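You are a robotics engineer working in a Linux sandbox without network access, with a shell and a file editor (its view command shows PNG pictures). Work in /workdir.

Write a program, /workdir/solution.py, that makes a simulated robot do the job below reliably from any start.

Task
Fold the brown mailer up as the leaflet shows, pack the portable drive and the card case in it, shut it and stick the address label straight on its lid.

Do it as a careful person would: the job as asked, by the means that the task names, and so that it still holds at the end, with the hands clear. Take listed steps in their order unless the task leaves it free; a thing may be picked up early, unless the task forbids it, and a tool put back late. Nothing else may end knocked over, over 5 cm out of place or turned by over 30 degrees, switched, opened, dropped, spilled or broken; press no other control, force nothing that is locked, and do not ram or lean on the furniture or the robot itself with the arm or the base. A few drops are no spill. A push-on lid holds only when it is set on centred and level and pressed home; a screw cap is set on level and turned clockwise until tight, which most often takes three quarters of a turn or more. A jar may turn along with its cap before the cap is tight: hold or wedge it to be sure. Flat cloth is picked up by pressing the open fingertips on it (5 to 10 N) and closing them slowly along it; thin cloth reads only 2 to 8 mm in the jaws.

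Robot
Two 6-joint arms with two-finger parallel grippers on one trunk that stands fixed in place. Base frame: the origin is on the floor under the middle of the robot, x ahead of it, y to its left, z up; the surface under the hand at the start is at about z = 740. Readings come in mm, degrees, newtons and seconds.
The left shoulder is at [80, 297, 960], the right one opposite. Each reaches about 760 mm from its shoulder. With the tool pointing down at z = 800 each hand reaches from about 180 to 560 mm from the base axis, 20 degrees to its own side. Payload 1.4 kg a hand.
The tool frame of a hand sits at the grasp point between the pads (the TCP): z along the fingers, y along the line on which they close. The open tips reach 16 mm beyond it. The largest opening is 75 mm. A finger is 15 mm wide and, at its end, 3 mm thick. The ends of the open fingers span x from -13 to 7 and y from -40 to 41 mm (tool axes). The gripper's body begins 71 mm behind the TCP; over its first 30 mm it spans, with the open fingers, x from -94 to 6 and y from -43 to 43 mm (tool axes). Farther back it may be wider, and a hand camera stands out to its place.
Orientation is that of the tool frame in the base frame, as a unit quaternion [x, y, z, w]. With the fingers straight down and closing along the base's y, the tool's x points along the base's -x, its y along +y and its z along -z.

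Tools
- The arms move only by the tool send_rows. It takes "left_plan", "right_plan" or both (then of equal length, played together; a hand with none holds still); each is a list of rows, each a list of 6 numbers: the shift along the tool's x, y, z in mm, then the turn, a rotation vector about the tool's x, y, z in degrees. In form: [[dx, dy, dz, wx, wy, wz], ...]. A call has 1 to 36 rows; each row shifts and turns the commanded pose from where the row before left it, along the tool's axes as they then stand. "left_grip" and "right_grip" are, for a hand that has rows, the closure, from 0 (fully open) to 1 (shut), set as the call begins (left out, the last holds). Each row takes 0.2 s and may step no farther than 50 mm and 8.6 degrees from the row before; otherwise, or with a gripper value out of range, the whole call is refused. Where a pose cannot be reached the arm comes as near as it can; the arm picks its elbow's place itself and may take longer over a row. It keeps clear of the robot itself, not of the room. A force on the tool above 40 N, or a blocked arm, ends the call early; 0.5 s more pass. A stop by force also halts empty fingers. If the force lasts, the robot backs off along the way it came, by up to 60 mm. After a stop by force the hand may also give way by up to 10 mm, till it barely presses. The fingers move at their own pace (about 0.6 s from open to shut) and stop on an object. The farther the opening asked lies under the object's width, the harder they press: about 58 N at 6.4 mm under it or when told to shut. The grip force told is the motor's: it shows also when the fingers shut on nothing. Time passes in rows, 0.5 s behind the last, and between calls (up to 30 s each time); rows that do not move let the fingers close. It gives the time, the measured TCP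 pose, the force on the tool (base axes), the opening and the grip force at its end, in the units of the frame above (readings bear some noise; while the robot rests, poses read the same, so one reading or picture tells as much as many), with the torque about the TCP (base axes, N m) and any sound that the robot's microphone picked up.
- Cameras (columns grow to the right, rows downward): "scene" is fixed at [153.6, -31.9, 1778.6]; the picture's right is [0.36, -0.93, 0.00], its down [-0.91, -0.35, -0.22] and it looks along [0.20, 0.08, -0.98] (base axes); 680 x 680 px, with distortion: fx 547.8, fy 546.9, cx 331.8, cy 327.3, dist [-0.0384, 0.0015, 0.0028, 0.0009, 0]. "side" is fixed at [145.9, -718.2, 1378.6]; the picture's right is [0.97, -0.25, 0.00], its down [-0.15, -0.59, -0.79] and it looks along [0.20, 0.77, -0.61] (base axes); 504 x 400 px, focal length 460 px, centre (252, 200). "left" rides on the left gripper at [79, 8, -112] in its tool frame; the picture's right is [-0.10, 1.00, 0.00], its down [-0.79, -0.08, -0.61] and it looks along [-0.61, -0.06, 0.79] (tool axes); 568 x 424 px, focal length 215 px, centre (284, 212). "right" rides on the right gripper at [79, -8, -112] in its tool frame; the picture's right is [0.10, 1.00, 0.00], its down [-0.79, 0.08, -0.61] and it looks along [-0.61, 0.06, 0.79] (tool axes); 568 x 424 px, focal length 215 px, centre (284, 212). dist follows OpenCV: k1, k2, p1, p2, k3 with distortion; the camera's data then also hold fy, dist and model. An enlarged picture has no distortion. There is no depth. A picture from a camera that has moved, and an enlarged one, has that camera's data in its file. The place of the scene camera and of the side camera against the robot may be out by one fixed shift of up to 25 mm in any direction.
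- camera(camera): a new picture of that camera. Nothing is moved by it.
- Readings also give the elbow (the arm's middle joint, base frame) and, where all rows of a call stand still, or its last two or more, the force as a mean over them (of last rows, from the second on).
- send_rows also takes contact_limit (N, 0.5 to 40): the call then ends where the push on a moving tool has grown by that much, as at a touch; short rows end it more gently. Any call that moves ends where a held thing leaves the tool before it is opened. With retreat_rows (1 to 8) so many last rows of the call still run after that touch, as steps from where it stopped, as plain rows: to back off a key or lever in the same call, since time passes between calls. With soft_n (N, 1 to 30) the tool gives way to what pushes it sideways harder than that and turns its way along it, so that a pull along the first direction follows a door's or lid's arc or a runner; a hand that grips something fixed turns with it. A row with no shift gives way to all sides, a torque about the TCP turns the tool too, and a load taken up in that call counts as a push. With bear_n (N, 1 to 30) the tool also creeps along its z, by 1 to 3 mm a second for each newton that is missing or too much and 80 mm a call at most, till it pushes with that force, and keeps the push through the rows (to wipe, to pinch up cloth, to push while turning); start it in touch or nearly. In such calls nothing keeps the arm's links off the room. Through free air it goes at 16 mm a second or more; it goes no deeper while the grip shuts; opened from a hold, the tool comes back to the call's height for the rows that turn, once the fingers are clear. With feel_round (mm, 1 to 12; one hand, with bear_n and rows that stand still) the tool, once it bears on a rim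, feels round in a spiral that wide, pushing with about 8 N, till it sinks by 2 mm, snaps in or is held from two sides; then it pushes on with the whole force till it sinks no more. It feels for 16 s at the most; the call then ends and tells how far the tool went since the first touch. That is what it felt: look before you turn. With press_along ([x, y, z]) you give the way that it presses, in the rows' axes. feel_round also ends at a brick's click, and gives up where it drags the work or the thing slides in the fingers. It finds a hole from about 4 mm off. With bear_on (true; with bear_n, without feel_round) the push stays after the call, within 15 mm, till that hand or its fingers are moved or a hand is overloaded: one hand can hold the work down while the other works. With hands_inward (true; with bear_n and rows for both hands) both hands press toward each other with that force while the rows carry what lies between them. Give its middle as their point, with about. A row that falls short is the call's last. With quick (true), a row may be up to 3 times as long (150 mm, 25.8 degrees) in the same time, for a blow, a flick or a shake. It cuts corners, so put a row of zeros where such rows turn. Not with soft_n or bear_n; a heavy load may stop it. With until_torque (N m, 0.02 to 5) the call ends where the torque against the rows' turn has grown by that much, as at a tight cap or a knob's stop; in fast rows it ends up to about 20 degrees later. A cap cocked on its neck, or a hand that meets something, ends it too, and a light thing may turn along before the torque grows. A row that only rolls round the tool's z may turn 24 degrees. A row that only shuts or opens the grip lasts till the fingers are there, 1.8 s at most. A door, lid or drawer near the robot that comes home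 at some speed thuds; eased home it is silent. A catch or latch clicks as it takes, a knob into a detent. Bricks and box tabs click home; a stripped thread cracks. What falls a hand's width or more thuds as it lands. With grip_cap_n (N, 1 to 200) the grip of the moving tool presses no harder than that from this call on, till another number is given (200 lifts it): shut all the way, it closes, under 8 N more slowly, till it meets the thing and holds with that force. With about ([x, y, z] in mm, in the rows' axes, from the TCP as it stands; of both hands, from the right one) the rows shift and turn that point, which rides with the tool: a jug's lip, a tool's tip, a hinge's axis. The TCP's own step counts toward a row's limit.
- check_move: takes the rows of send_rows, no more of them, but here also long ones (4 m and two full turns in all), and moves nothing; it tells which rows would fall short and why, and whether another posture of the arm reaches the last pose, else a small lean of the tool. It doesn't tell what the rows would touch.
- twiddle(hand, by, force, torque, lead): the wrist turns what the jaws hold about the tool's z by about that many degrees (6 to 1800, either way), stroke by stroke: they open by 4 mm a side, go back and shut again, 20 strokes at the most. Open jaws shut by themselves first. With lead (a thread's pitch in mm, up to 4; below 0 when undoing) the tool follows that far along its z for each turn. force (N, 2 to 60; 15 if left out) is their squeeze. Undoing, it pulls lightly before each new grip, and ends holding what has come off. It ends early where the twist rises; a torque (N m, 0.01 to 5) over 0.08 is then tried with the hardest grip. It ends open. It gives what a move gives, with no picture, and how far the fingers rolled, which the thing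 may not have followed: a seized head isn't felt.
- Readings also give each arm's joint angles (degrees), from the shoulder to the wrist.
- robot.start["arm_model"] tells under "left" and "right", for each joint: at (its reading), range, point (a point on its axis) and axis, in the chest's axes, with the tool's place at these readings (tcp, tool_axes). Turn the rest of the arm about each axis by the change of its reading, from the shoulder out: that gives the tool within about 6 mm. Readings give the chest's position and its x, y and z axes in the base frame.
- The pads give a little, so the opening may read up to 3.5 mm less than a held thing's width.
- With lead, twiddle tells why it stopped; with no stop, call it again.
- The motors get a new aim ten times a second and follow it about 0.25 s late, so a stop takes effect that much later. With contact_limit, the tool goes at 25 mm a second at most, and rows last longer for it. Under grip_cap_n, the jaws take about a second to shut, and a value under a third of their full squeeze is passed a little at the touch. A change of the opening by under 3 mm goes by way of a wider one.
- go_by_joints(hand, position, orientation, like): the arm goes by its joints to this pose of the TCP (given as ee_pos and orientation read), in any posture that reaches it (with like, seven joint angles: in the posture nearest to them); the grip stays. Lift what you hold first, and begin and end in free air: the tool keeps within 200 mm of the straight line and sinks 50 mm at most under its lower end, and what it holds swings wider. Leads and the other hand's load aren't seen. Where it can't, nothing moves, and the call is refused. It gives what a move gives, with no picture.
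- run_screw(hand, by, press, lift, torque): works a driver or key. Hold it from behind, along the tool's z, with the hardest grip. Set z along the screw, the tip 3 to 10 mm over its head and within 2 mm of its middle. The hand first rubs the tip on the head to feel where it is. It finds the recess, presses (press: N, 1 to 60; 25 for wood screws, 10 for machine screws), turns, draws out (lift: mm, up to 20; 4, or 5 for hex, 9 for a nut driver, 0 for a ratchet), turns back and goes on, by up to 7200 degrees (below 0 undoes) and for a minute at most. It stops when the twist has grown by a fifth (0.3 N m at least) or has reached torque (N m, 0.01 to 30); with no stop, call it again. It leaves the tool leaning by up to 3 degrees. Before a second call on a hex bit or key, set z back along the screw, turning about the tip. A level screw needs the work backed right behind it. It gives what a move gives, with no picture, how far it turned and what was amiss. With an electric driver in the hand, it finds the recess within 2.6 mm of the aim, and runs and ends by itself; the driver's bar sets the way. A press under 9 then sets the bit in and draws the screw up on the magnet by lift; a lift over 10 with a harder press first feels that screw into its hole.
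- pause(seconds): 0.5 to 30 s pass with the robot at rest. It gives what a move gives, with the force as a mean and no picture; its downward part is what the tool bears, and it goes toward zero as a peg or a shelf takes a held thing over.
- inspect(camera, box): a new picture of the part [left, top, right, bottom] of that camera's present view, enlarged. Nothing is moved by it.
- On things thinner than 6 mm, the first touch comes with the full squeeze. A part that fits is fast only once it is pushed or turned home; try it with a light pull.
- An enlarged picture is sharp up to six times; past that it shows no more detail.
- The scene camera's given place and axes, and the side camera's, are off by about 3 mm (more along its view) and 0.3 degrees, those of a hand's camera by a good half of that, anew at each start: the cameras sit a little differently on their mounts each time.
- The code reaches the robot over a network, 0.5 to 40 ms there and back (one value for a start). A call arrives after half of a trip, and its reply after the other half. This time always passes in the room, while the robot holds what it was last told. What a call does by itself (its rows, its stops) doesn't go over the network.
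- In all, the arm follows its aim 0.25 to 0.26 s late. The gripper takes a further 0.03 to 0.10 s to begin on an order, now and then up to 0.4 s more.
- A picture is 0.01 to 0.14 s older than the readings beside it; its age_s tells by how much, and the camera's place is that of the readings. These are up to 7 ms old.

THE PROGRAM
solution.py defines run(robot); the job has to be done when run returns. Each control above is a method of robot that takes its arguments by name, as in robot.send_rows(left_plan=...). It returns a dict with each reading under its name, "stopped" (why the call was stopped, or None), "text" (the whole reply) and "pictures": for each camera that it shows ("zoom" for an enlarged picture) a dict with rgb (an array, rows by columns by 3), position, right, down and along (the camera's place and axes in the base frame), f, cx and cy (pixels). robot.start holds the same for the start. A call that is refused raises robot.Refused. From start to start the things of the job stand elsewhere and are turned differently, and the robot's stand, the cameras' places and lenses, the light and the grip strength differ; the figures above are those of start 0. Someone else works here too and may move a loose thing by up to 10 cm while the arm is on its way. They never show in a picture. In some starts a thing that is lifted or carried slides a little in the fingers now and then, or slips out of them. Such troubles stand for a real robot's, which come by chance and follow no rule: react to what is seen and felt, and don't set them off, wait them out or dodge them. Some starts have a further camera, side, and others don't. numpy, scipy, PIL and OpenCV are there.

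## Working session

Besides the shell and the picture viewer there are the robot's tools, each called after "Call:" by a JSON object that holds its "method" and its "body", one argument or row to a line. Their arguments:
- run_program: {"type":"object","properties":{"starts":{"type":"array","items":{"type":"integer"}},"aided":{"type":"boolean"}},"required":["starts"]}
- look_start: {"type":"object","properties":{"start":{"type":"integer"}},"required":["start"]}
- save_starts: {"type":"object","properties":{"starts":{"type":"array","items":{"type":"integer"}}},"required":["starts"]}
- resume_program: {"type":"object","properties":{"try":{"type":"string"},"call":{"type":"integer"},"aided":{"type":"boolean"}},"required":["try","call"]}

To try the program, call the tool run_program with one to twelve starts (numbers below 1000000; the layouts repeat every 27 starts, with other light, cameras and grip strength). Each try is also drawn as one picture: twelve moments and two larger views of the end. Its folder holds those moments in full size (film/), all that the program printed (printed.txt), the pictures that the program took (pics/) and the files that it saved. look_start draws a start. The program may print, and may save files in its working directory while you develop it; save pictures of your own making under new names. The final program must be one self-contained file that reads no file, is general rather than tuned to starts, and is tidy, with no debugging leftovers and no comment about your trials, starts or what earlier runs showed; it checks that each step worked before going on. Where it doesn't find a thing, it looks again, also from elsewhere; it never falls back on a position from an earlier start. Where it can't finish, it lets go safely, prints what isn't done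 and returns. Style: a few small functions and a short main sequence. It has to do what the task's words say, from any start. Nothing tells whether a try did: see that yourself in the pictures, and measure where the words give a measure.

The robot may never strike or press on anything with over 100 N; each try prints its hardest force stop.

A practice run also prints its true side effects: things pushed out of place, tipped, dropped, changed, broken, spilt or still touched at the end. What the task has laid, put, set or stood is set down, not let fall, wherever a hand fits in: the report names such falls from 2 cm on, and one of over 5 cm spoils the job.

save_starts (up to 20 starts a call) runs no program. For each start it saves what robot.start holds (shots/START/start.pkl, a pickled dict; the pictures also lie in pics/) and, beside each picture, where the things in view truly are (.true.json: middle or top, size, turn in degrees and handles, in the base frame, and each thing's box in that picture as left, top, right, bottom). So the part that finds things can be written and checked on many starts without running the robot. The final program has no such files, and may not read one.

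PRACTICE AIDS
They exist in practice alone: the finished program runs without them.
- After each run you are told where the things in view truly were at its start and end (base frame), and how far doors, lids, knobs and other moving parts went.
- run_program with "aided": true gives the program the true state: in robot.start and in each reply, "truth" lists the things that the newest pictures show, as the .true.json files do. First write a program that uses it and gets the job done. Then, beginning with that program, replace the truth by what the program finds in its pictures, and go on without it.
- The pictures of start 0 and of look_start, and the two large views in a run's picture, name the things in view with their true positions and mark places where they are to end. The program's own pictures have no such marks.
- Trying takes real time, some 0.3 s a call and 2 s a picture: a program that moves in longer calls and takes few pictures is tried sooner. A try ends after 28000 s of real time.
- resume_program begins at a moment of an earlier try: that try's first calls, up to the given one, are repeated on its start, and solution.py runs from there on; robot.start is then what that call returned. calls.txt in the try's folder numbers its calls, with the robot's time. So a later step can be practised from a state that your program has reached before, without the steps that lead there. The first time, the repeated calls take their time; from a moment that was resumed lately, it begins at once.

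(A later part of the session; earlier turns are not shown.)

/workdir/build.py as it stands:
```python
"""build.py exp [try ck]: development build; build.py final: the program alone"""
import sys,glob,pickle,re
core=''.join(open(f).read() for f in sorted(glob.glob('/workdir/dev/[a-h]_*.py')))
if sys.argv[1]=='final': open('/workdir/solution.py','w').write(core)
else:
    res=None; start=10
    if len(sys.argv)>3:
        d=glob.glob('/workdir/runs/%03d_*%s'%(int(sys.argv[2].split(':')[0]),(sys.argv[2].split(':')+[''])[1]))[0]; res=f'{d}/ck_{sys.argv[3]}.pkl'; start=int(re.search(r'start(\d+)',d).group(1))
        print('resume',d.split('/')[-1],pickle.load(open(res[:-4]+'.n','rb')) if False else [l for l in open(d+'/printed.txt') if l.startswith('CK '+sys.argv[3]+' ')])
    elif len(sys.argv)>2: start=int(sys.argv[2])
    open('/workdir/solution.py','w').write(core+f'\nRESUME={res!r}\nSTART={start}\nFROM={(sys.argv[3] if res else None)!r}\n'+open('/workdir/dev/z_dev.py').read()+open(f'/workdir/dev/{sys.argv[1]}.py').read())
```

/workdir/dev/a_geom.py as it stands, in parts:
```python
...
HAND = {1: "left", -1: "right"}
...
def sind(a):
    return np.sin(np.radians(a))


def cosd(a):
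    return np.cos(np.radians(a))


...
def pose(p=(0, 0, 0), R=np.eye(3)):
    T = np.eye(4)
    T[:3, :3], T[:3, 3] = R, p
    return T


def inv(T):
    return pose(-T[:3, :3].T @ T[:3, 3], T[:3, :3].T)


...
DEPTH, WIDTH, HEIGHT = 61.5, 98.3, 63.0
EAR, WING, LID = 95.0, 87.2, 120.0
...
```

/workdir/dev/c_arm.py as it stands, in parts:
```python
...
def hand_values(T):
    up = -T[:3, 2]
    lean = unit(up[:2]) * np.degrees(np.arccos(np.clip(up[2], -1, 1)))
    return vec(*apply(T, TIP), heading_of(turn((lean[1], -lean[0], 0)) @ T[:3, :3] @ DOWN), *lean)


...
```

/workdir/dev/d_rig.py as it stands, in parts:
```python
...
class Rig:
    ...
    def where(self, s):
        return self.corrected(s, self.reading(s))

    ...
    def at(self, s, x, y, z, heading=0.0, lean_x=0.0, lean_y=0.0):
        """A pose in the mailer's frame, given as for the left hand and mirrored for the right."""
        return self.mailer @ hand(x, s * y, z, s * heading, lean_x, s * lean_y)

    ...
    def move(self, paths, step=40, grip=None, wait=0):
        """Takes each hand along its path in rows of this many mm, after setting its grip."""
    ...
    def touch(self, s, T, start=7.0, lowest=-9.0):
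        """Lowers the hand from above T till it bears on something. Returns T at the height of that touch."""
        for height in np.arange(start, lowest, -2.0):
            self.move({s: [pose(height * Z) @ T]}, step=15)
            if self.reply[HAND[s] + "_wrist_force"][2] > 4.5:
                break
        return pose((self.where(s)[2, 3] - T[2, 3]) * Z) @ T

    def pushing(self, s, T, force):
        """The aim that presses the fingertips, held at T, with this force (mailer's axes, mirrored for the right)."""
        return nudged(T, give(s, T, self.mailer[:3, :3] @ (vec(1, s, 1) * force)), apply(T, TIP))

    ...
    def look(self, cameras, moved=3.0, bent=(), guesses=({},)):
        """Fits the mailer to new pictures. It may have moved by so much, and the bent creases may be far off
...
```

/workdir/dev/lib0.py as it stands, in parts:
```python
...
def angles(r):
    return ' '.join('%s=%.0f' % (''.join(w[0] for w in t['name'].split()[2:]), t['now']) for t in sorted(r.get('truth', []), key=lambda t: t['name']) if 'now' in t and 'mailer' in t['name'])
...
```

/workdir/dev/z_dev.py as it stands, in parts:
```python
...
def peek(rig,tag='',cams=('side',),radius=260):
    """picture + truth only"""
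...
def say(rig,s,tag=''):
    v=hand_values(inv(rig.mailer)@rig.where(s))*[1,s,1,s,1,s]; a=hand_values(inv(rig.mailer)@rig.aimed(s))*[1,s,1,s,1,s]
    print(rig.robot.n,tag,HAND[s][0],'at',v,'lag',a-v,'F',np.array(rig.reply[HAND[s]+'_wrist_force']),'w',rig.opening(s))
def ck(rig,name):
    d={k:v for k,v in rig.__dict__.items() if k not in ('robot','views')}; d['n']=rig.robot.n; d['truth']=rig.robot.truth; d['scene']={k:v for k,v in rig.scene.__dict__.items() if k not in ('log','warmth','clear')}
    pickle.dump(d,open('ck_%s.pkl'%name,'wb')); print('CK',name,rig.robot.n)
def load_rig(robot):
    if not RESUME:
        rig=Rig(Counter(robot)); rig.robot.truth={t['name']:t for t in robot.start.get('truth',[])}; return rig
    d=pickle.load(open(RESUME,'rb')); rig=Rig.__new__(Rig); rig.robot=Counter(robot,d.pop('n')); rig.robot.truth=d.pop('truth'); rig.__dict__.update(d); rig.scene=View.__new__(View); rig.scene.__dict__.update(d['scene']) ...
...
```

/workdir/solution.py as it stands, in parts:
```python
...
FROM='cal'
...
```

```bash
cd /workdir
cat > dev/f_fold.py <<'EOF'


# ---------------------------------------------------------------- folding

READY = (-20, 230, 130, -60, 0, 10)
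PRESS = 20.0


def go(rig, s, *places, **options):
    rig.move({s: [rig.at(s, *place) for place in places]}, **options)


def raised(T, height):
    return pose(height * Z) @ T


def hold_down(rig, s, x, y, *lean):
    """Pins the card to the table with the shut fingers; returns the pose in which they touch it."""
    go(rig, s, (x, y, 90, *lean), (x, y, 25, *lean), grip=1)
    T = rig.touch(s, rig.at(s, x, y, 3, *lean))
    rig.move({s: [rig.pushing(s, T, -PRESS * Z)]}, step=12)
    return T


def scoop(rig, s, pin, x, crease, edge, lean_x, push):
    """Bends a flat flap up: one pad slides along the table to its edge, pushes on it and takes it along."""
    length = edge - crease

    def pad(angle, out=0.0, up=0.0):
        place = (x, crease + length * cosd(angle) + out, length * sind(angle) + up)
        return rig.at(s, *place, 0, lean_x, 14) @ pose((0, -15 * s, 0))

    rig.move({s: [pad(0, 6, 100), pad(0, 6, 20)]}, grip=0.6)
    level = (rig.touch(s, pad(0, 6, 2)) - pad(0, 6))[2, 3]
    counter = {-s: [rig.pushing(-s, pin, (0, -push / 2, -PRESS))]}
    rig.move({s: [rig.pushing(s, pad(0, 0, level), (0, -push, -8))], **counter}, step=8)
    rig.move({s: [rig.pushing(s, pad(0, 0, level + 4), (0, -push, 0))]}, step=1.5)
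    rig.move({s: [rig.pushing(s, pad(a, 0, level), (0, -push, 2 - a / 12)) for a in (10, 20, 30, 40, 50)]}, step=3.5)
    rig.move({s: [pad(50), pad(40, 20), pad(40, 30, 50)], -s: [rig.pushing(-s, pin, -PRESS * Z)]}, step=15)
EOF
sed -i '/^READY=/d; /^def go(/d' dev/z_dev.py
cat >> dev/z_dev.py <<'EOF'
def tr(rig,s,tag,cam=None):
    if globals().get('MOCK'): return
    v=hand_values(inv(rig.mailer)@rig.where(s))*[1,s,1,s,1,s]
    peek(rig,'%s %s F%s'%(tag,v.round().astype(int),np.array(rig.reply[HAND[s]+'_wrist_force']).round().astype(int)),[cam or s])
EOF
cat > dev/x3.py <<'EOF'
def run(robot):
    rig=load_rig(robot); s=1
    if FROM=='cal':
        pin=hold_down(rig,-s,170,20,-40,-28,20); scoop(rig,s,pin,195,WING,141.2,-25,12)
        rig.move({-s:[pin,raised(pin,70)]}); rig.look([s,'scene'],bent=[('wing',s)],guesses=({},{('wing',s):22})); ck(rig,'wing')
    pin=hold_down(rig,-s,-10,45,-60,-15,30)
    def P(t,r,v,lx,ly,f=0): return rig.pushing(s,rig.at(s,DEPTH+r*cosd(t)+4*sind(t),v,r*sind(t)+4*(t<1)-3*cosd(t)*(t>1),0,lx,ly),(-2*sind(t),-f,0))
    rig.move({s:[raised(P(0,135,160,-18,48),50),P(0,135,155,-18,48)]},grip=1)
    rig.move({s:[P(0,135,122,-18,48)]},step=8); tr(rig,s,'in')
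    for a in ((10,135,116,-18,48,2),(20,135,103,-15,48,2),(35,135,85,-10,48,2),(60,130,75,-3,48,1),(90,120,65,3,45),(115,110,55,5,35)):
        rig.move({s:[P(*a)]},step=10); tr(rig,s,str(a[0]))
    peek(rig,'',['scene'])
    rig.move({s:[P(90,120,65,3,45),P(60,130,75,-3,48),P(40,130,85,-10,48),P(40,130,190,-10,48)]},step=20); rig.move({-s:[pin,raised(pin,70)]})
    rig.look([s,'scene'],bent=['back','lid',('wing',s)],guesses=({'back':55},)); ck(rig,'back1')
EOF
python3 build.py x3 18 cal && python3 dev/mock.py | tail -8
```

```text
resume 018_start10 ['CK cal 20\n']
CK wing 30
CK back1 43
mock ok: 43 s, 23 calls
```

Call:
{"method": "resume_program", "body": {
  "try": "018_start10",
  "call": 20,
  "aided": true
}}

```text
start 10: the program ran to its end; ended at 91 s after 52 calls; force stops 0; side effects: none; picture: runs/030_start10/film.png
truly, at the start (base frame, mm): brown mailer middle [397.0, -44.0, 741.0], turned -90.0 degrees; portable drive middle [362.0, 283.0, 749.0], turned -15.0 degrees; brown mailer inside top [401.0, -44.0, 743.0], turned -90.0 degrees; card case middle [584.0, 210.0, 748.0], turned 147.0 degrees; address label middle [527.0, -394.0, 815.0], turned -88.0 degrees; brown mailer right front ear middle [304.0, -166.0, 741.0], turned to -0.0 degrees (shut 90.0, open 0.0); brown mailer front wall middle [304.0, -44.0, 741.0], turned to 0.0 degrees (shut 90.0, open 0.0); brown mailer right outer wall middle [396.0, -174.0, 741.0], turned to 0.0 degrees (shut 90.0, open 0.0); brown mailer right wall top middle [396.0, -209.0, 741.0], turned to 0.0 degrees (shut 90.0, open 0.0); brown mailer right inner wall middle [395.0, -243.0, 741.0], turned to 0.0 degrees (shut 90.0, open 0.0); brown mailer right back ear middle [488.0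, -167.0, 741.0], turned to 0.0 degrees (shut 90.0, open 0.0); brown mailer back wall middle [490.0, -45.0, 741.0], turned to -0.0 degrees (shut 90.0, open 0.0); brown mailer left front ear middle [306.0, 79.0, 741.0], turned to -0.0 degrees (shut 90.0, open 0.0); brown mailer left outer wall middle [397.0, 86.0, 741.0], turned to 0.0 degrees (shut 90.0, open 0.0); brown mailer left wall top middle [397.0, 121.0, 741.0], turned to 0.0 degrees (shut 90.0, open 0.0); brown mailer right lid wing middle [581.0, -156.0, 741.0], turned to 0.0 degrees (shut 90.0, open 0.0)
truly, at the end (base frame, mm): brown mailer middle [400.0, -42.0, 741.0], turned -90.0 degrees; portable drive middle [362.0, 283.0, 749.0], turned -15.0 degrees; brown mailer inside top [404.0, -42.0, 743.0], turned -90.0 degrees; card case middle [584.0, 210.0, 748.0], turned 147.0 degrees; address label middle [527.0, -394.0, 815.0], turned -88.0 degrees; brown mailer right outer wall middle [399.0, -172.0, 742.0], turned to 0.0 degrees (shut 90.0, open 0.0); brown mailer left lid wing middle [586.0, 62.0, 756.0], turned to 39.5 degrees (shut 90.0, open 0.0); brown mailer front wall middle [307.0, -42.0, 742.0], turned to 0.0 degrees (shut 90.0, open 0.0); brown mailer right front ear middle [308.0, -164.0, 742.0], turned to 0.0 degrees (shut 90.0, open 0.0); brown mailer right wall top middle [399.0, -207.0, 742.0], turned to -0.0 degrees (shut 90.0, open 0.0); brown mailer left back ear middle [492.0, 80.0, 742.0], turned to 0.1 degrees (shut 90.0, open 0.0); brown mailer back wall middle [493.0, -43.0, 742.0], turned to 0.1 degrees (shut 90.0, open 0.0); brown mailer right back ear middle [491.0, -165.0, 742.0], turned to 0.1 degrees (shut 90.0, open 0.0); brown mailer right inner wall middle [399.0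, -242.0, 742.0], turned to -0.0 degrees (shut 90.0, open 0.0); brown mailer left inner wall middle [401.0, 157.0, 742.0], turned to -0.0 degrees (shut 90.0, open 0.0); brown mailer left wall top middle [401.0, 122.0, 742.0], turned to -0.0 degrees (shut 90.0, open 0.0)
truly, parts that move: brown mailer right front ear turns from 90 (shut) to 0 (open) degrees: -0 at the start, -0 to -0 on the way, 0 at the end; brown mailer front wall turns from 90 (shut) to 0 (open) degrees: 0 at the start, 0 to 0 on the way, 0 at the end; brown mailer right outer wall turns from 90 (shut) to 0 (open) degrees: 0 at the start, 0 to 0 on the way, 0 at the end; brown mailer right wall top turns from 90 (shut) to 0 (open) degrees: 0 at the start, 0 to 0 on the way, -0 at the end; brown mailer right inner wall turns from 90 (shut) to 0 (open) degrees: 0 at the start, 0 to 0 on the way, -0 at the end; brown mailer right back ear turns from 90 (shut) to 0 (open) degrees: 0 at the start, 0 to 0.1 on the way, 0.1 at the end; brown mailer back wall turns from 90 (shut) to 0 (open) degrees: -0 at the start, -0.1 to 4.7 on the way, 0.1 at the end; brown mailer left front ear turns from 90 (shut) to 0 (open) degrees: -0 at the start, -0 to -0 on the way, 0 at the end
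45 look[1, 'scene'] q0.92 box [398.1 -43.5  -0.1] true 400 -43 742 0 t0 wL=20/22
CK wing 45
55 in [197 123   3   0 -18  48] F[-5  1  2]  box [398.1 -43.5  -0.1] true 400 -43 741 0 t0 wL=20/27
57 10 [195 115  21   0 -18  48] F[-4  2  1]  box [398.1 -43.5  -0.1] true 400 -43 741 0 t0 wL=27/42
59 20 [190 104  39   0 -15  47] F[-1  2 -1]  box [398.1 -43.5  -0.1] true 400 -43 741 0 t0 back=1/5 wL=42/57
61 35 [170  81  76   0  -9  48] F[-3  0  0]  box [398.1 -43.5  -0.1] true 400 -43 741 0 t0 back=5/0 wL=57/40
63 60 [124  73 112   0  -2  48] F[ 4 -2  0]  box [398.1 -43.5  -0.1] true 400 -43 741 0 t0 wL=40/40
65 90 [ 60  64 120   0   5  45] F[ 3 -1  0]  box [398.1 -43.5  -0.1] true 400 -43 741 0 t0 wL=40/40
67 115 [ 11  55 102   0   6  35] F[ 4  0 -1]  box [398.1 -43.5  -0.1] true 400 -43 741 0 t0 wL=40/?
68   box [398.1 -43.5  -0.1] true 400 -43 741 0 t0 wL=40/?
72 look[1, 'scene'] q0.39 box [398.1 -43.5  -0.1] true 400 -42 741 0 t0 wL=40/40
CK back1 72
```

```bash
cd /workdir; cat > dev/x3.py <<'EOF'
def run(robot):
    rig=load_rig(robot); s=1
    pin=hold_down(rig,-s,-10,45,-60,-15,30)
    def P(t,r,v,lx,ly,f=0): return rig.pushing(s,rig.at(s,DEPTH+r*cosd(t),v,r*sind(t)+4*(t<1),0,lx,ly),(-2*sind(t),-f,2*cosd(t)*(t>1)))
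    rig.move({s:[raised(P(0,135,160,-18,48),50),P(0,135,155,-18,48)]},grip=1)
    rig.move({s:[P(0,135,92,-18,48,1)]},step=8); tr(rig,s,'in')
    for a in ((5,135,91,-18,48,3),(15,135,90,-15,48,3),(35,135,88,-10,48,3),(60,135,85,-3,48,3),(90,135,80,3,45,3),(115,135,75,5,40,3)):
        rig.move({s:[P(*a)]},step=8); tr(rig,s,str(a[0]))
        if rig.angles['back']<a[0]/2-3 and not globals().get('MOCK'): return
    peek(rig,'',['scene'])
    rig.move({s:[P(90,135,85,3,45),P(60,135,90,-3,48),P(40,130,100,-10,48),P(40,130,190,-10,48)]},step=20); rig.move({-s:[pin,raised(pin,70)]})
    rig.look([s,'scene'],bent=['back','lid',('wing',s)],guesses=({'back':55},)); ck(rig,'back1')
EOF
python3 build.py x3 30 wing && python3 dev/mock.py | tail -8
```

```text
resume 030_start10 ['CK wing 45\n']
CK back1 58
mock ok: 24 s, 13 calls
```

Call:
{"method": "resume_program", "body": {
  "try": "030_start10",
  "call": 45,
  "aided": true
}}

```text
start 10: the program crashed; ended at 88 s after 22 calls; force stops 1, the hardest at 40 N; side effects: rp box is still touched; rp box lid is still touched; rp box left dust is still touched; picture: runs/031_start10/film.png
truly, at the start (base frame, mm): brown mailer middle [397.0, -44.0, 741.0], turned -90.0 degrees; portable drive middle [362.0, 283.0, 749.0], turned -15.0 degrees; brown mailer inside top [401.0, -44.0, 743.0], turned -90.0 degrees; card case middle [584.0, 210.0, 748.0], turned 147.0 degrees; address label middle [527.0, -394.0, 815.0], turned -88.0 degrees; brown mailer right front ear middle [304.0, -166.0, 741.0], turned to -0.0 degrees (shut 90.0, open 0.0); brown mailer front wall middle [304.0, -44.0, 741.0], turned to 0.0 degrees (shut 90.0, open 0.0); brown mailer right outer wall middle [396.0,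 -174.0, 741.0], turned to 0.0 degrees (shut 90.0, open 0.0); brown mailer right wall top middle [396.0, -209.0, 741.0], turned to 0.0 degrees (shut 90.0, open 0.0); brown mailer right inner wall middle [395.0, -243.0, 741.0], turned to 0.0 degrees (shut 90.0, open 0.0); brown mailer right back ear middle [488.0, -167.0, 741.0], turned to 0.0 degrees (shut 90.0, open 0.0); brown mailer back wall middle [490.0, -45.0, 741.0], turned to -0.0 degrees (shut 90.0, open 0.0); brown mailer left front ear middle [306.0, 79.0, 741.0], turned to -0.0 degrees (shut 90.0, open 0.0); brown mailer left outer wall middle [397.0, 86.0, 741.0], turned to 0.0 degrees (shut 90.0, open 0.0); brown mailer left wall top middle [397.0, 121.0, 741.0], turned to 0.0 degrees (shut 90.0, open 0.0); brown mailer right lid wing middle [581.0, -156.0, 741.0], turned to 0.0 degrees (shut 90.0, open 0.0)
truly, at the end (base frame, mm): brown mailer middle [389.0, -52.0, 741.0], turned -86.0 degrees; portable drive middle [362.0, 283.0, 749.0], turned -15.0 degrees; brown mailer inside top [393.0, -51.0, 743.0], turned -86.0 degrees; card case middle [584.0, 210.0, 748.0], turned 147.0 degrees; address label middle [527.0, -394.0, 815.0], turned -88.0 degrees; brown mailer left lid wing middle [438.0, 59.0, 866.0], turned to 30.2 degrees (shut 90.0, open 0.0); brown mailer right outer wall middle [398.0, -181.0, 742.0], turned to 0.2 degrees (shut 90.0, open 0.0); brown mailer back wall middle [453.0, -47.0, 773.0], turned to 86.0 degrees (shut 90.0, open 0.0); brown mailer right back ear middle [461.0, -169.0, 772.0], turned to 0.1 degrees (shut 90.0, open 0.0); brown mailer lid middle [457.0, -47.0, 864.0], turned to 1.6 degrees (shut 90.0, open 0.0); brown mailer front wall middle [297.0, -58.0,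 742.0], turned to 0.2 degrees (shut 90.0, open 0.0); brown mailer left back ear middle [444.0, 75.0, 772.0], turned to 0.1 degrees (shut 90.0, open 0.0); brown mailer right wall top middle [400.0, -216.0, 742.0], turned to -0.0 degrees (shut 90.0, open 0.0); brown mailer right front ear middle [306.0, -180.0, 742.0], turned to 0.2 degrees (shut 90.0, open 0.0); brown mailer tuck flap middle [461.0, -47.0, 952.0], turned to -0.6 degrees (shut 90.0, open 0.0); brown mailer right lid wing middle [465.0, -157.0, 865.0], turned to 0.2 degrees (shut 90.0, open 0.0)
truly, parts that move: brown mailer right front ear turns from 90 (shut) to 0 (open) degrees: -0 at the start, -0 to 0.2 on the way, 0.2 at the end; brown mailer front wall turns from 90 (shut) to 0 (open) degrees: 0 at the start, 0 to 0.2 on the way, 0.2 at the end; brown mailer right outer wall turns from 90 (shut) to 0 (open) degrees: 0 at the start, 0 to 0.2 on the way, 0.2 at the end; brown mailer right wall top turns from 90 (shut) to 0 (open) degrees: 0 at the start, 0 to 0 on the way, -0 at the end; brown mailer right inner wall turns from 90 (shut) to 0 (open) degrees: 0 at the start, 0 to 0 on the way, -0 at the end; brown mailer right back ear turns from 90 (shut) to 0 (open) degrees: 0 at the start, 0 to 0.1 on the way, 0.1 at the end; brown mailer back wall turns from 90 (shut) to 0 (open) degrees: -0 at the start, -0.1 to 90.1 on the way, 86 at the end; brown mailer left front ear turns from 90 (shut) to 0 (open) degrees: -0 at the start, -0 to -0 on the way, -0 at the end
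56 in [197  93   4   0 -18  48] F[-3  3  0]  box [398.1 -43.5  -0.1] true 401 -43 741 0 t0 wL=20/56
58 5 [197  88  13   0 -18  48] F[ 3  2 -1]  box [398.1 -43.5  -0.1] true 402 -43 741 -1 t0 back=0/3 wL=56/57
60 15 [191  87  34   0 -15  48] F[ 0  2 -3]  box [398.1 -43.5  -0.1] true 402 -43 741 -1 t0 back=3/11 lid=1/4 wL=57/58
62 35 [171  88  74   0 -10  48] F[ 2  3 -4]  box [398.1 -43.5  -0.1] true 403 -44 741 -2 t0 back=11/29 lid=4/7 wL=58/56
64 60 [129  87 111   0  -3  47] F[-3  4 -2]  box [398.1 -43.5  -0.1] true 404 -44 741 -3 t0 back=29/57 lid=7/7 wL=56/49
66 90 [ 69  81 133  -1   1  45] F[7 5 1]  box [398.1 -43.5  -0.1] true 404 -44 741 -3 t0 back=57/90 lid=7/4 wL=49/30
  TXT 67 the right forearm leant on something, up to 8 N
  TXT 67 stops so far: 1, the hardest at 40 N
  TXT 67 stopped in row 8 (right hand): the force on the tool passed its limit at 40 N (the readings are from after the stop); the commanded pose is now the measured one
Traceback (most recent call last):
  File "solution.py", line 661, in run
    rig.move({s:[P(*a)]},step=8); tr(rig,s,str(a[0]))
    ~~~~~~~~^^^^^^^^^^^^^^^^^^^^
  File "solution.py", line 460, in move
    raise Stuck(self.reply["stopped"] or "a hand fell short of its aim")
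<run_path>.Stuck: stopped in row 8 (right hand): the force on the tool passed its limit at 40 N (the readings are from after the stop); the commanded pose is now the measured one
```

```bash
cd /workdir; cat > dev/x3.py <<'EOF'
def run(robot):
    rig=load_rig(robot); s=1
    pin=hold_down(rig,-s,-10,45,-90,-20,30)
    go(rig,s,(0,150,60,0,0,10)); T=rig.touch(s,rig.at(s,0,150,3,0,0,10))
    for f in (0,-3,-6,-9,-12): rig.move({s:[rig.pushing(s,T,(0,f,-8))]},step=6); say(rig,s,'rub %d'%f)
    rig.move({s:[raised(rig.where(s),60)]})
    def P(t,r,v,lx,ly,f=0): return rig.pushing(s,rig.at(s,DEPTH+r*cosd(t),v,r*sind(t)+4*(t<1),0,lx,ly),(-2*sind(t),-f,2*cosd(t)*(t>1)))
    rig.move({s:[raised(P(0,135,160,-18,48),50),P(0,135,155,-18,48)]},grip=1)
    rig.move({s:[P(0,135,92,-18,48,1),P(5,135,91,-18,48,2.5),P(15,135,90,-15,48,2.5),P(35,135,88,-10,48,2.5),P(60,135,85,-3,48,2.5),P(85,135,82,3,45,2.5)]},step=8); tr(rig,s,'85')
    for t in (70,55,45):
        rig.move({s:[P(t,135,85,-3,48,2)]},step=10); tr(rig,s,str(t))
    rig.move({s:[P(25,130,100,-10,48),P(25,130,190,-10,48)]},step=20); rig.move({-s:[pin,raised(pin,70)]})
    rig.look([s,'scene'],bent=['back','lid',('wing',s)],guesses=({'back':40,('wing',s):25},)); ck(rig,'back1')
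    go(rig,s,(0,150,60,0,0,10)); T=rig.touch(s,rig.at(s,0,150,3,0,0,10))
    for d in (0,20,40,20,0): rig.move({s:[rig.pushing(s,pose((0,d,0))@T,(0,0,-20))]},step=6); tr(rig,s,'drag %d'%d)
EOF
python3 build.py x3 30 wing && python3 dev/mock.py | tail -8
```

```text
resume 030_start10 ['CK wing 45\n']
CK back1 64
mock ok: 39 s, 26 calls
```

Call:
{"method": "resume_program", "body": {
  "try": "030_start10",
  "call": 45,
  "aided": true
}}

```text
start 10: the program ran to its end; ended at 119 s after 54 calls; force stops 0; side effects: rp box left side is still touched; picture: runs/032_start10/film.png
truly, at the start (base frame, mm): brown mailer middle [397.0, -44.0, 741.0], turned -90.0 degrees; portable drive middle [362.0, 283.0, 749.0], turned -15.0 degrees; brown mailer inside top [401.0, -44.0, 743.0], turned -90.0 degrees; card case middle [584.0, 210.0, 748.0], turned 147.0 degrees; address label middle [527.0, -394.0, 815.0], turned -88.0 degrees; brown mailer right front ear middle [304.0, -166.0, 741.0], turned to -0.0 degrees (shut 90.0, open 0.0); brown mailer front wall middle [304.0, -44.0, 741.0], turned to 0.0 degrees (shut 90.0, open 0.0); brown mailer right outer wall middle [396.0, -174.0, 741.0], turned to 0.0 degrees (shut 90.0, open 0.0); brown mailer right wall top middle [396.0, -209.0, 741.0], turned to 0.0 degrees (shut 90.0, open 0.0); brown mailer right inner wall middle [395.0, -243.0, 741.0], turned to 0.0 degrees (shut 90.0, open 0.0); brown mailer right back ear middle [488.0, -167.0, 741.0], turned to 0.0 degrees (shut 90.0, open 0.0); brown mailer back wall middle [490.0, -45.0, 741.0], turned to -0.0 degrees (shut 90.0, open 0.0); brown mailer left front ear middle [306.0, 79.0, 741.0], turned to -0.0 degrees (shut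 90.0, open 0.0); brown mailer left outer wall middle [397.0, 86.0, 741.0], turned to 0.0 degrees (shut 90.0, open 0.0); brown mailer left wall top middle [397.0, 121.0, 741.0], turned to 0.0 degrees (shut 90.0, open 0.0); brown mailer right lid wing middle [581.0, -156.0, 741.0], turned to 0.0 degrees (shut 90.0, open 0.0)
truly, at the end (base frame, mm): brown mailer middle [410.0, -23.0, 741.0], turned -93.0 degrees; portable drive middle [362.0, 283.0, 749.0], turned -15.0 degrees; brown mailer inside top [414.0, -23.0, 743.0], turned -93.0 degrees; card case middle [584.0, 210.0, 748.0], turned 147.0 degrees; address label middle [527.0, -394.0, 815.0], turned -88.0 degrees; brown mailer left wall top middle [418.0, 142.0, 741.0], turned to 0.8 degrees (shut 90.0, open 0.0); brown mailer left outer wall middle [416.0, 107.0, 741.0], turned to -0.1 degrees (shut 90.0, open 0.0); brown mailer left inner wall middle [419.0, 176.0, 742.0], turned to 0.0 degrees (shut 90.0, open 0.0); brown mailer left back ear middle [502.0, 95.0, 759.0], turned to 0.1 degrees (shut 90.0, open 0.0); brown mailer left front ear middle [324.0, 104.0, 742.0], turned to 0.0 degrees (shut 90.0, open 0.0); brown mailer right outer wall middle [403.0, -153.0, 742.0], turned to 0.0 degrees (shut 90.0, open 0.0); brown mailer right front ear middle [312.0, -141.0, 742.0], turned to 0.0 degrees (shut 90.0, open 0.0); brown mailer right wall top middle [402.0, -188.0, 742.0], turned to -0.0 degrees (shut 90.0, open 0.0); brown mailer front wall middle [317.0, -19.0, 742.0], turned to 0.0 degrees (shut 90.0, open 0.0); brown mailer right back ear middle [490.0, -150.0, 759.0], turned to 0.1 degrees (shut 90.0, open 0.0); brown mailer back wall middle [497.0, -27.0, 759.0], turned to 34.3 degrees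 (shut 90.0, open 0.0)
truly, parts that move: brown mailer right front ear turns from 90 (shut) to 0 (open) degrees: -0 at the start, -0 to -0 on the way, 0 at the end; brown mailer front wall turns from 90 (shut) to 0 (open) degrees: 0 at the start, 0 to 0 on the way, 0 at the end; brown mailer right outer wall turns from 90 (shut) to 0 (open) degrees: 0 at the start, 0 to 0 on the way, 0 at the end; brown mailer right wall top turns from 90 (shut) to 0 (open) degrees: 0 at the start, 0 to 0 on the way, -0 at the end; brown mailer right inner wall turns from 90 (shut) to 0 (open) degrees: 0 at the start, 0 to 0 on the way, -0 at the end; brown mailer right back ear turns from 90 (shut) to 0 (open) degrees: 0 at the start, 0 to 0.1 on the way, 0.1 at the end; brown mailer back wall turns from 90 (shut) to 0 (open) degrees: -0 at the start, -0 to 88.9 on the way, 34.3 at the end; brown mailer left front ear turns from 90 (shut) to 0 (open) degrees: -0 at the start, -0 to -0 on the way, 0 at the end
61 rub 0 l at [ -0.8 151.2   2.9   0.    0.3   9.5] lag [ 1.8  3.9 -4.8 -0.4 -0.8 -0.9] F [-1.2 -0.1  8.2] w 30.1
62 rub -3 l at [ -1.7 148.6   3.5  -0.1   0.4  10. ] lag [ 4.  -3.2 -3.5  0.3 -0.9  0.9] F [1.7 2.3 8.3] w 30.2
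63 rub -6 l at [ -1.5 147.4   3.7   0.2   0.3  10.3] lag [  5.  -11.8  -1.9   0.8  -1.1   2.8] F [0.  4.3 8.3] w 30.3
64 rub -9 l at [ -1.4 145.3   3.7   1.    0.1  10.5] lag [  6.2 -19.4  -0.    0.7  -1.1   4.8] F [2.6 6.1 8.7] w 30.3
65 rub -12 l at [ -1.4 143.8   3.6   1.2   0.2  10.7] lag [  7.4 -27.6   1.9   1.1  -1.4   6.9] F [-1.3 11.3 10.1] w 30.6
70 85 [ 73  82 133   0   3  45] F[6 3 0]  box [398.1 -43.5  -0.1] true 407 -44 741 -3 t0 back=-0/89 lid=-1/7 wL=20/29
72 70 [105  82 129   0  -2  49] F[-4  2  1]  box [398.1 -43.5  -0.1] true 407 -44 741 -3 t0 back=89/76 lid=7/5 wL=29/29
74 55 [136  80 115   0  -2  49] F[ 4 -1 -1]  box [398.1 -43.5  -0.1] true 407 -44 741 -3 t0 back=76/63 lid=5/4 wL=29/33
76 45 [153  79 101   0  -2  50] F[-4  1  0]  box [398.1 -43.5  -0.1] true 407 -44 741 -3 t0 back=63/57 lid=4/3 wL=33/33
80 look[1, 'scene'] q0.89 box [405.9 -42.8  -3. ] true 407 -44 742 -3 t0 back=38/36 wL=29/28
CK back1 80
91 drag 0 [ -1 152  -1   0   0  10] F[ 2  0 18]  box [405.9 -42.8  -3. ] true 407 -44 741 -3 t0 back=38/36 wL=29/?
93 drag 20 [  0 156   0   0   0  13] F[ 1 -6 14]  box [405.9 -42.8  -3. ] true 408 -43 741 -3 t0 back=36/36 wL=29/?
95 drag 40 [  1 176   0   0   0  14] F[ 1 -6 11]  box [405.9 -42.8  -3. ] true 410 -23 741 -3 t0 back=36/34 wL=29/?
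97 drag 20 [ -1 172  -1   0   0  10] F[ 0  2 17]  box [405.9 -42.8  -3. ] true 410 -23 741 -3 t0 back=34/34 wL=29/?
99 drag 0 [ -1 169  -1  -1   0   6] F[ 1  5 21]  box [405.9 -42.8  -3. ] true 410 -23 741 -3 t0 back=34/34 wL=29/?
```

```bash
cd /workdir && ls dev && wc -l dev/*.py
```

```text
a_geom.py
b_see.py
c_arm.py
d_rig.py
design.py
e1.py
e2.py
e3.py
e3b.py
e4.py
e5.py
e6.py
f_fold.py
lib0.py
mock.py
util.py
x1.py
x2.py
x3.py
z_dev.py
  167 dev/a_geom.py
  109 dev/b_see.py
  103 dev/c_arm.py
  149 dev/d_rig.py
   76 dev/design.py
   11 dev/e1.py
   22 dev/e2.py
   34 dev/e3.py
   15 dev/e3b.py
   23 dev/e4.py
   21 dev/e5.py
   23 dev/e6.py
   39 dev/f_fold.py
   70 dev/lib0.py
   41 dev/mock.py
   34 dev/util.py
   21 dev/x1.py
   23 dev/x2.py
   15 dev/x3.py
   82 dev/z_dev.py
 1078 total
```

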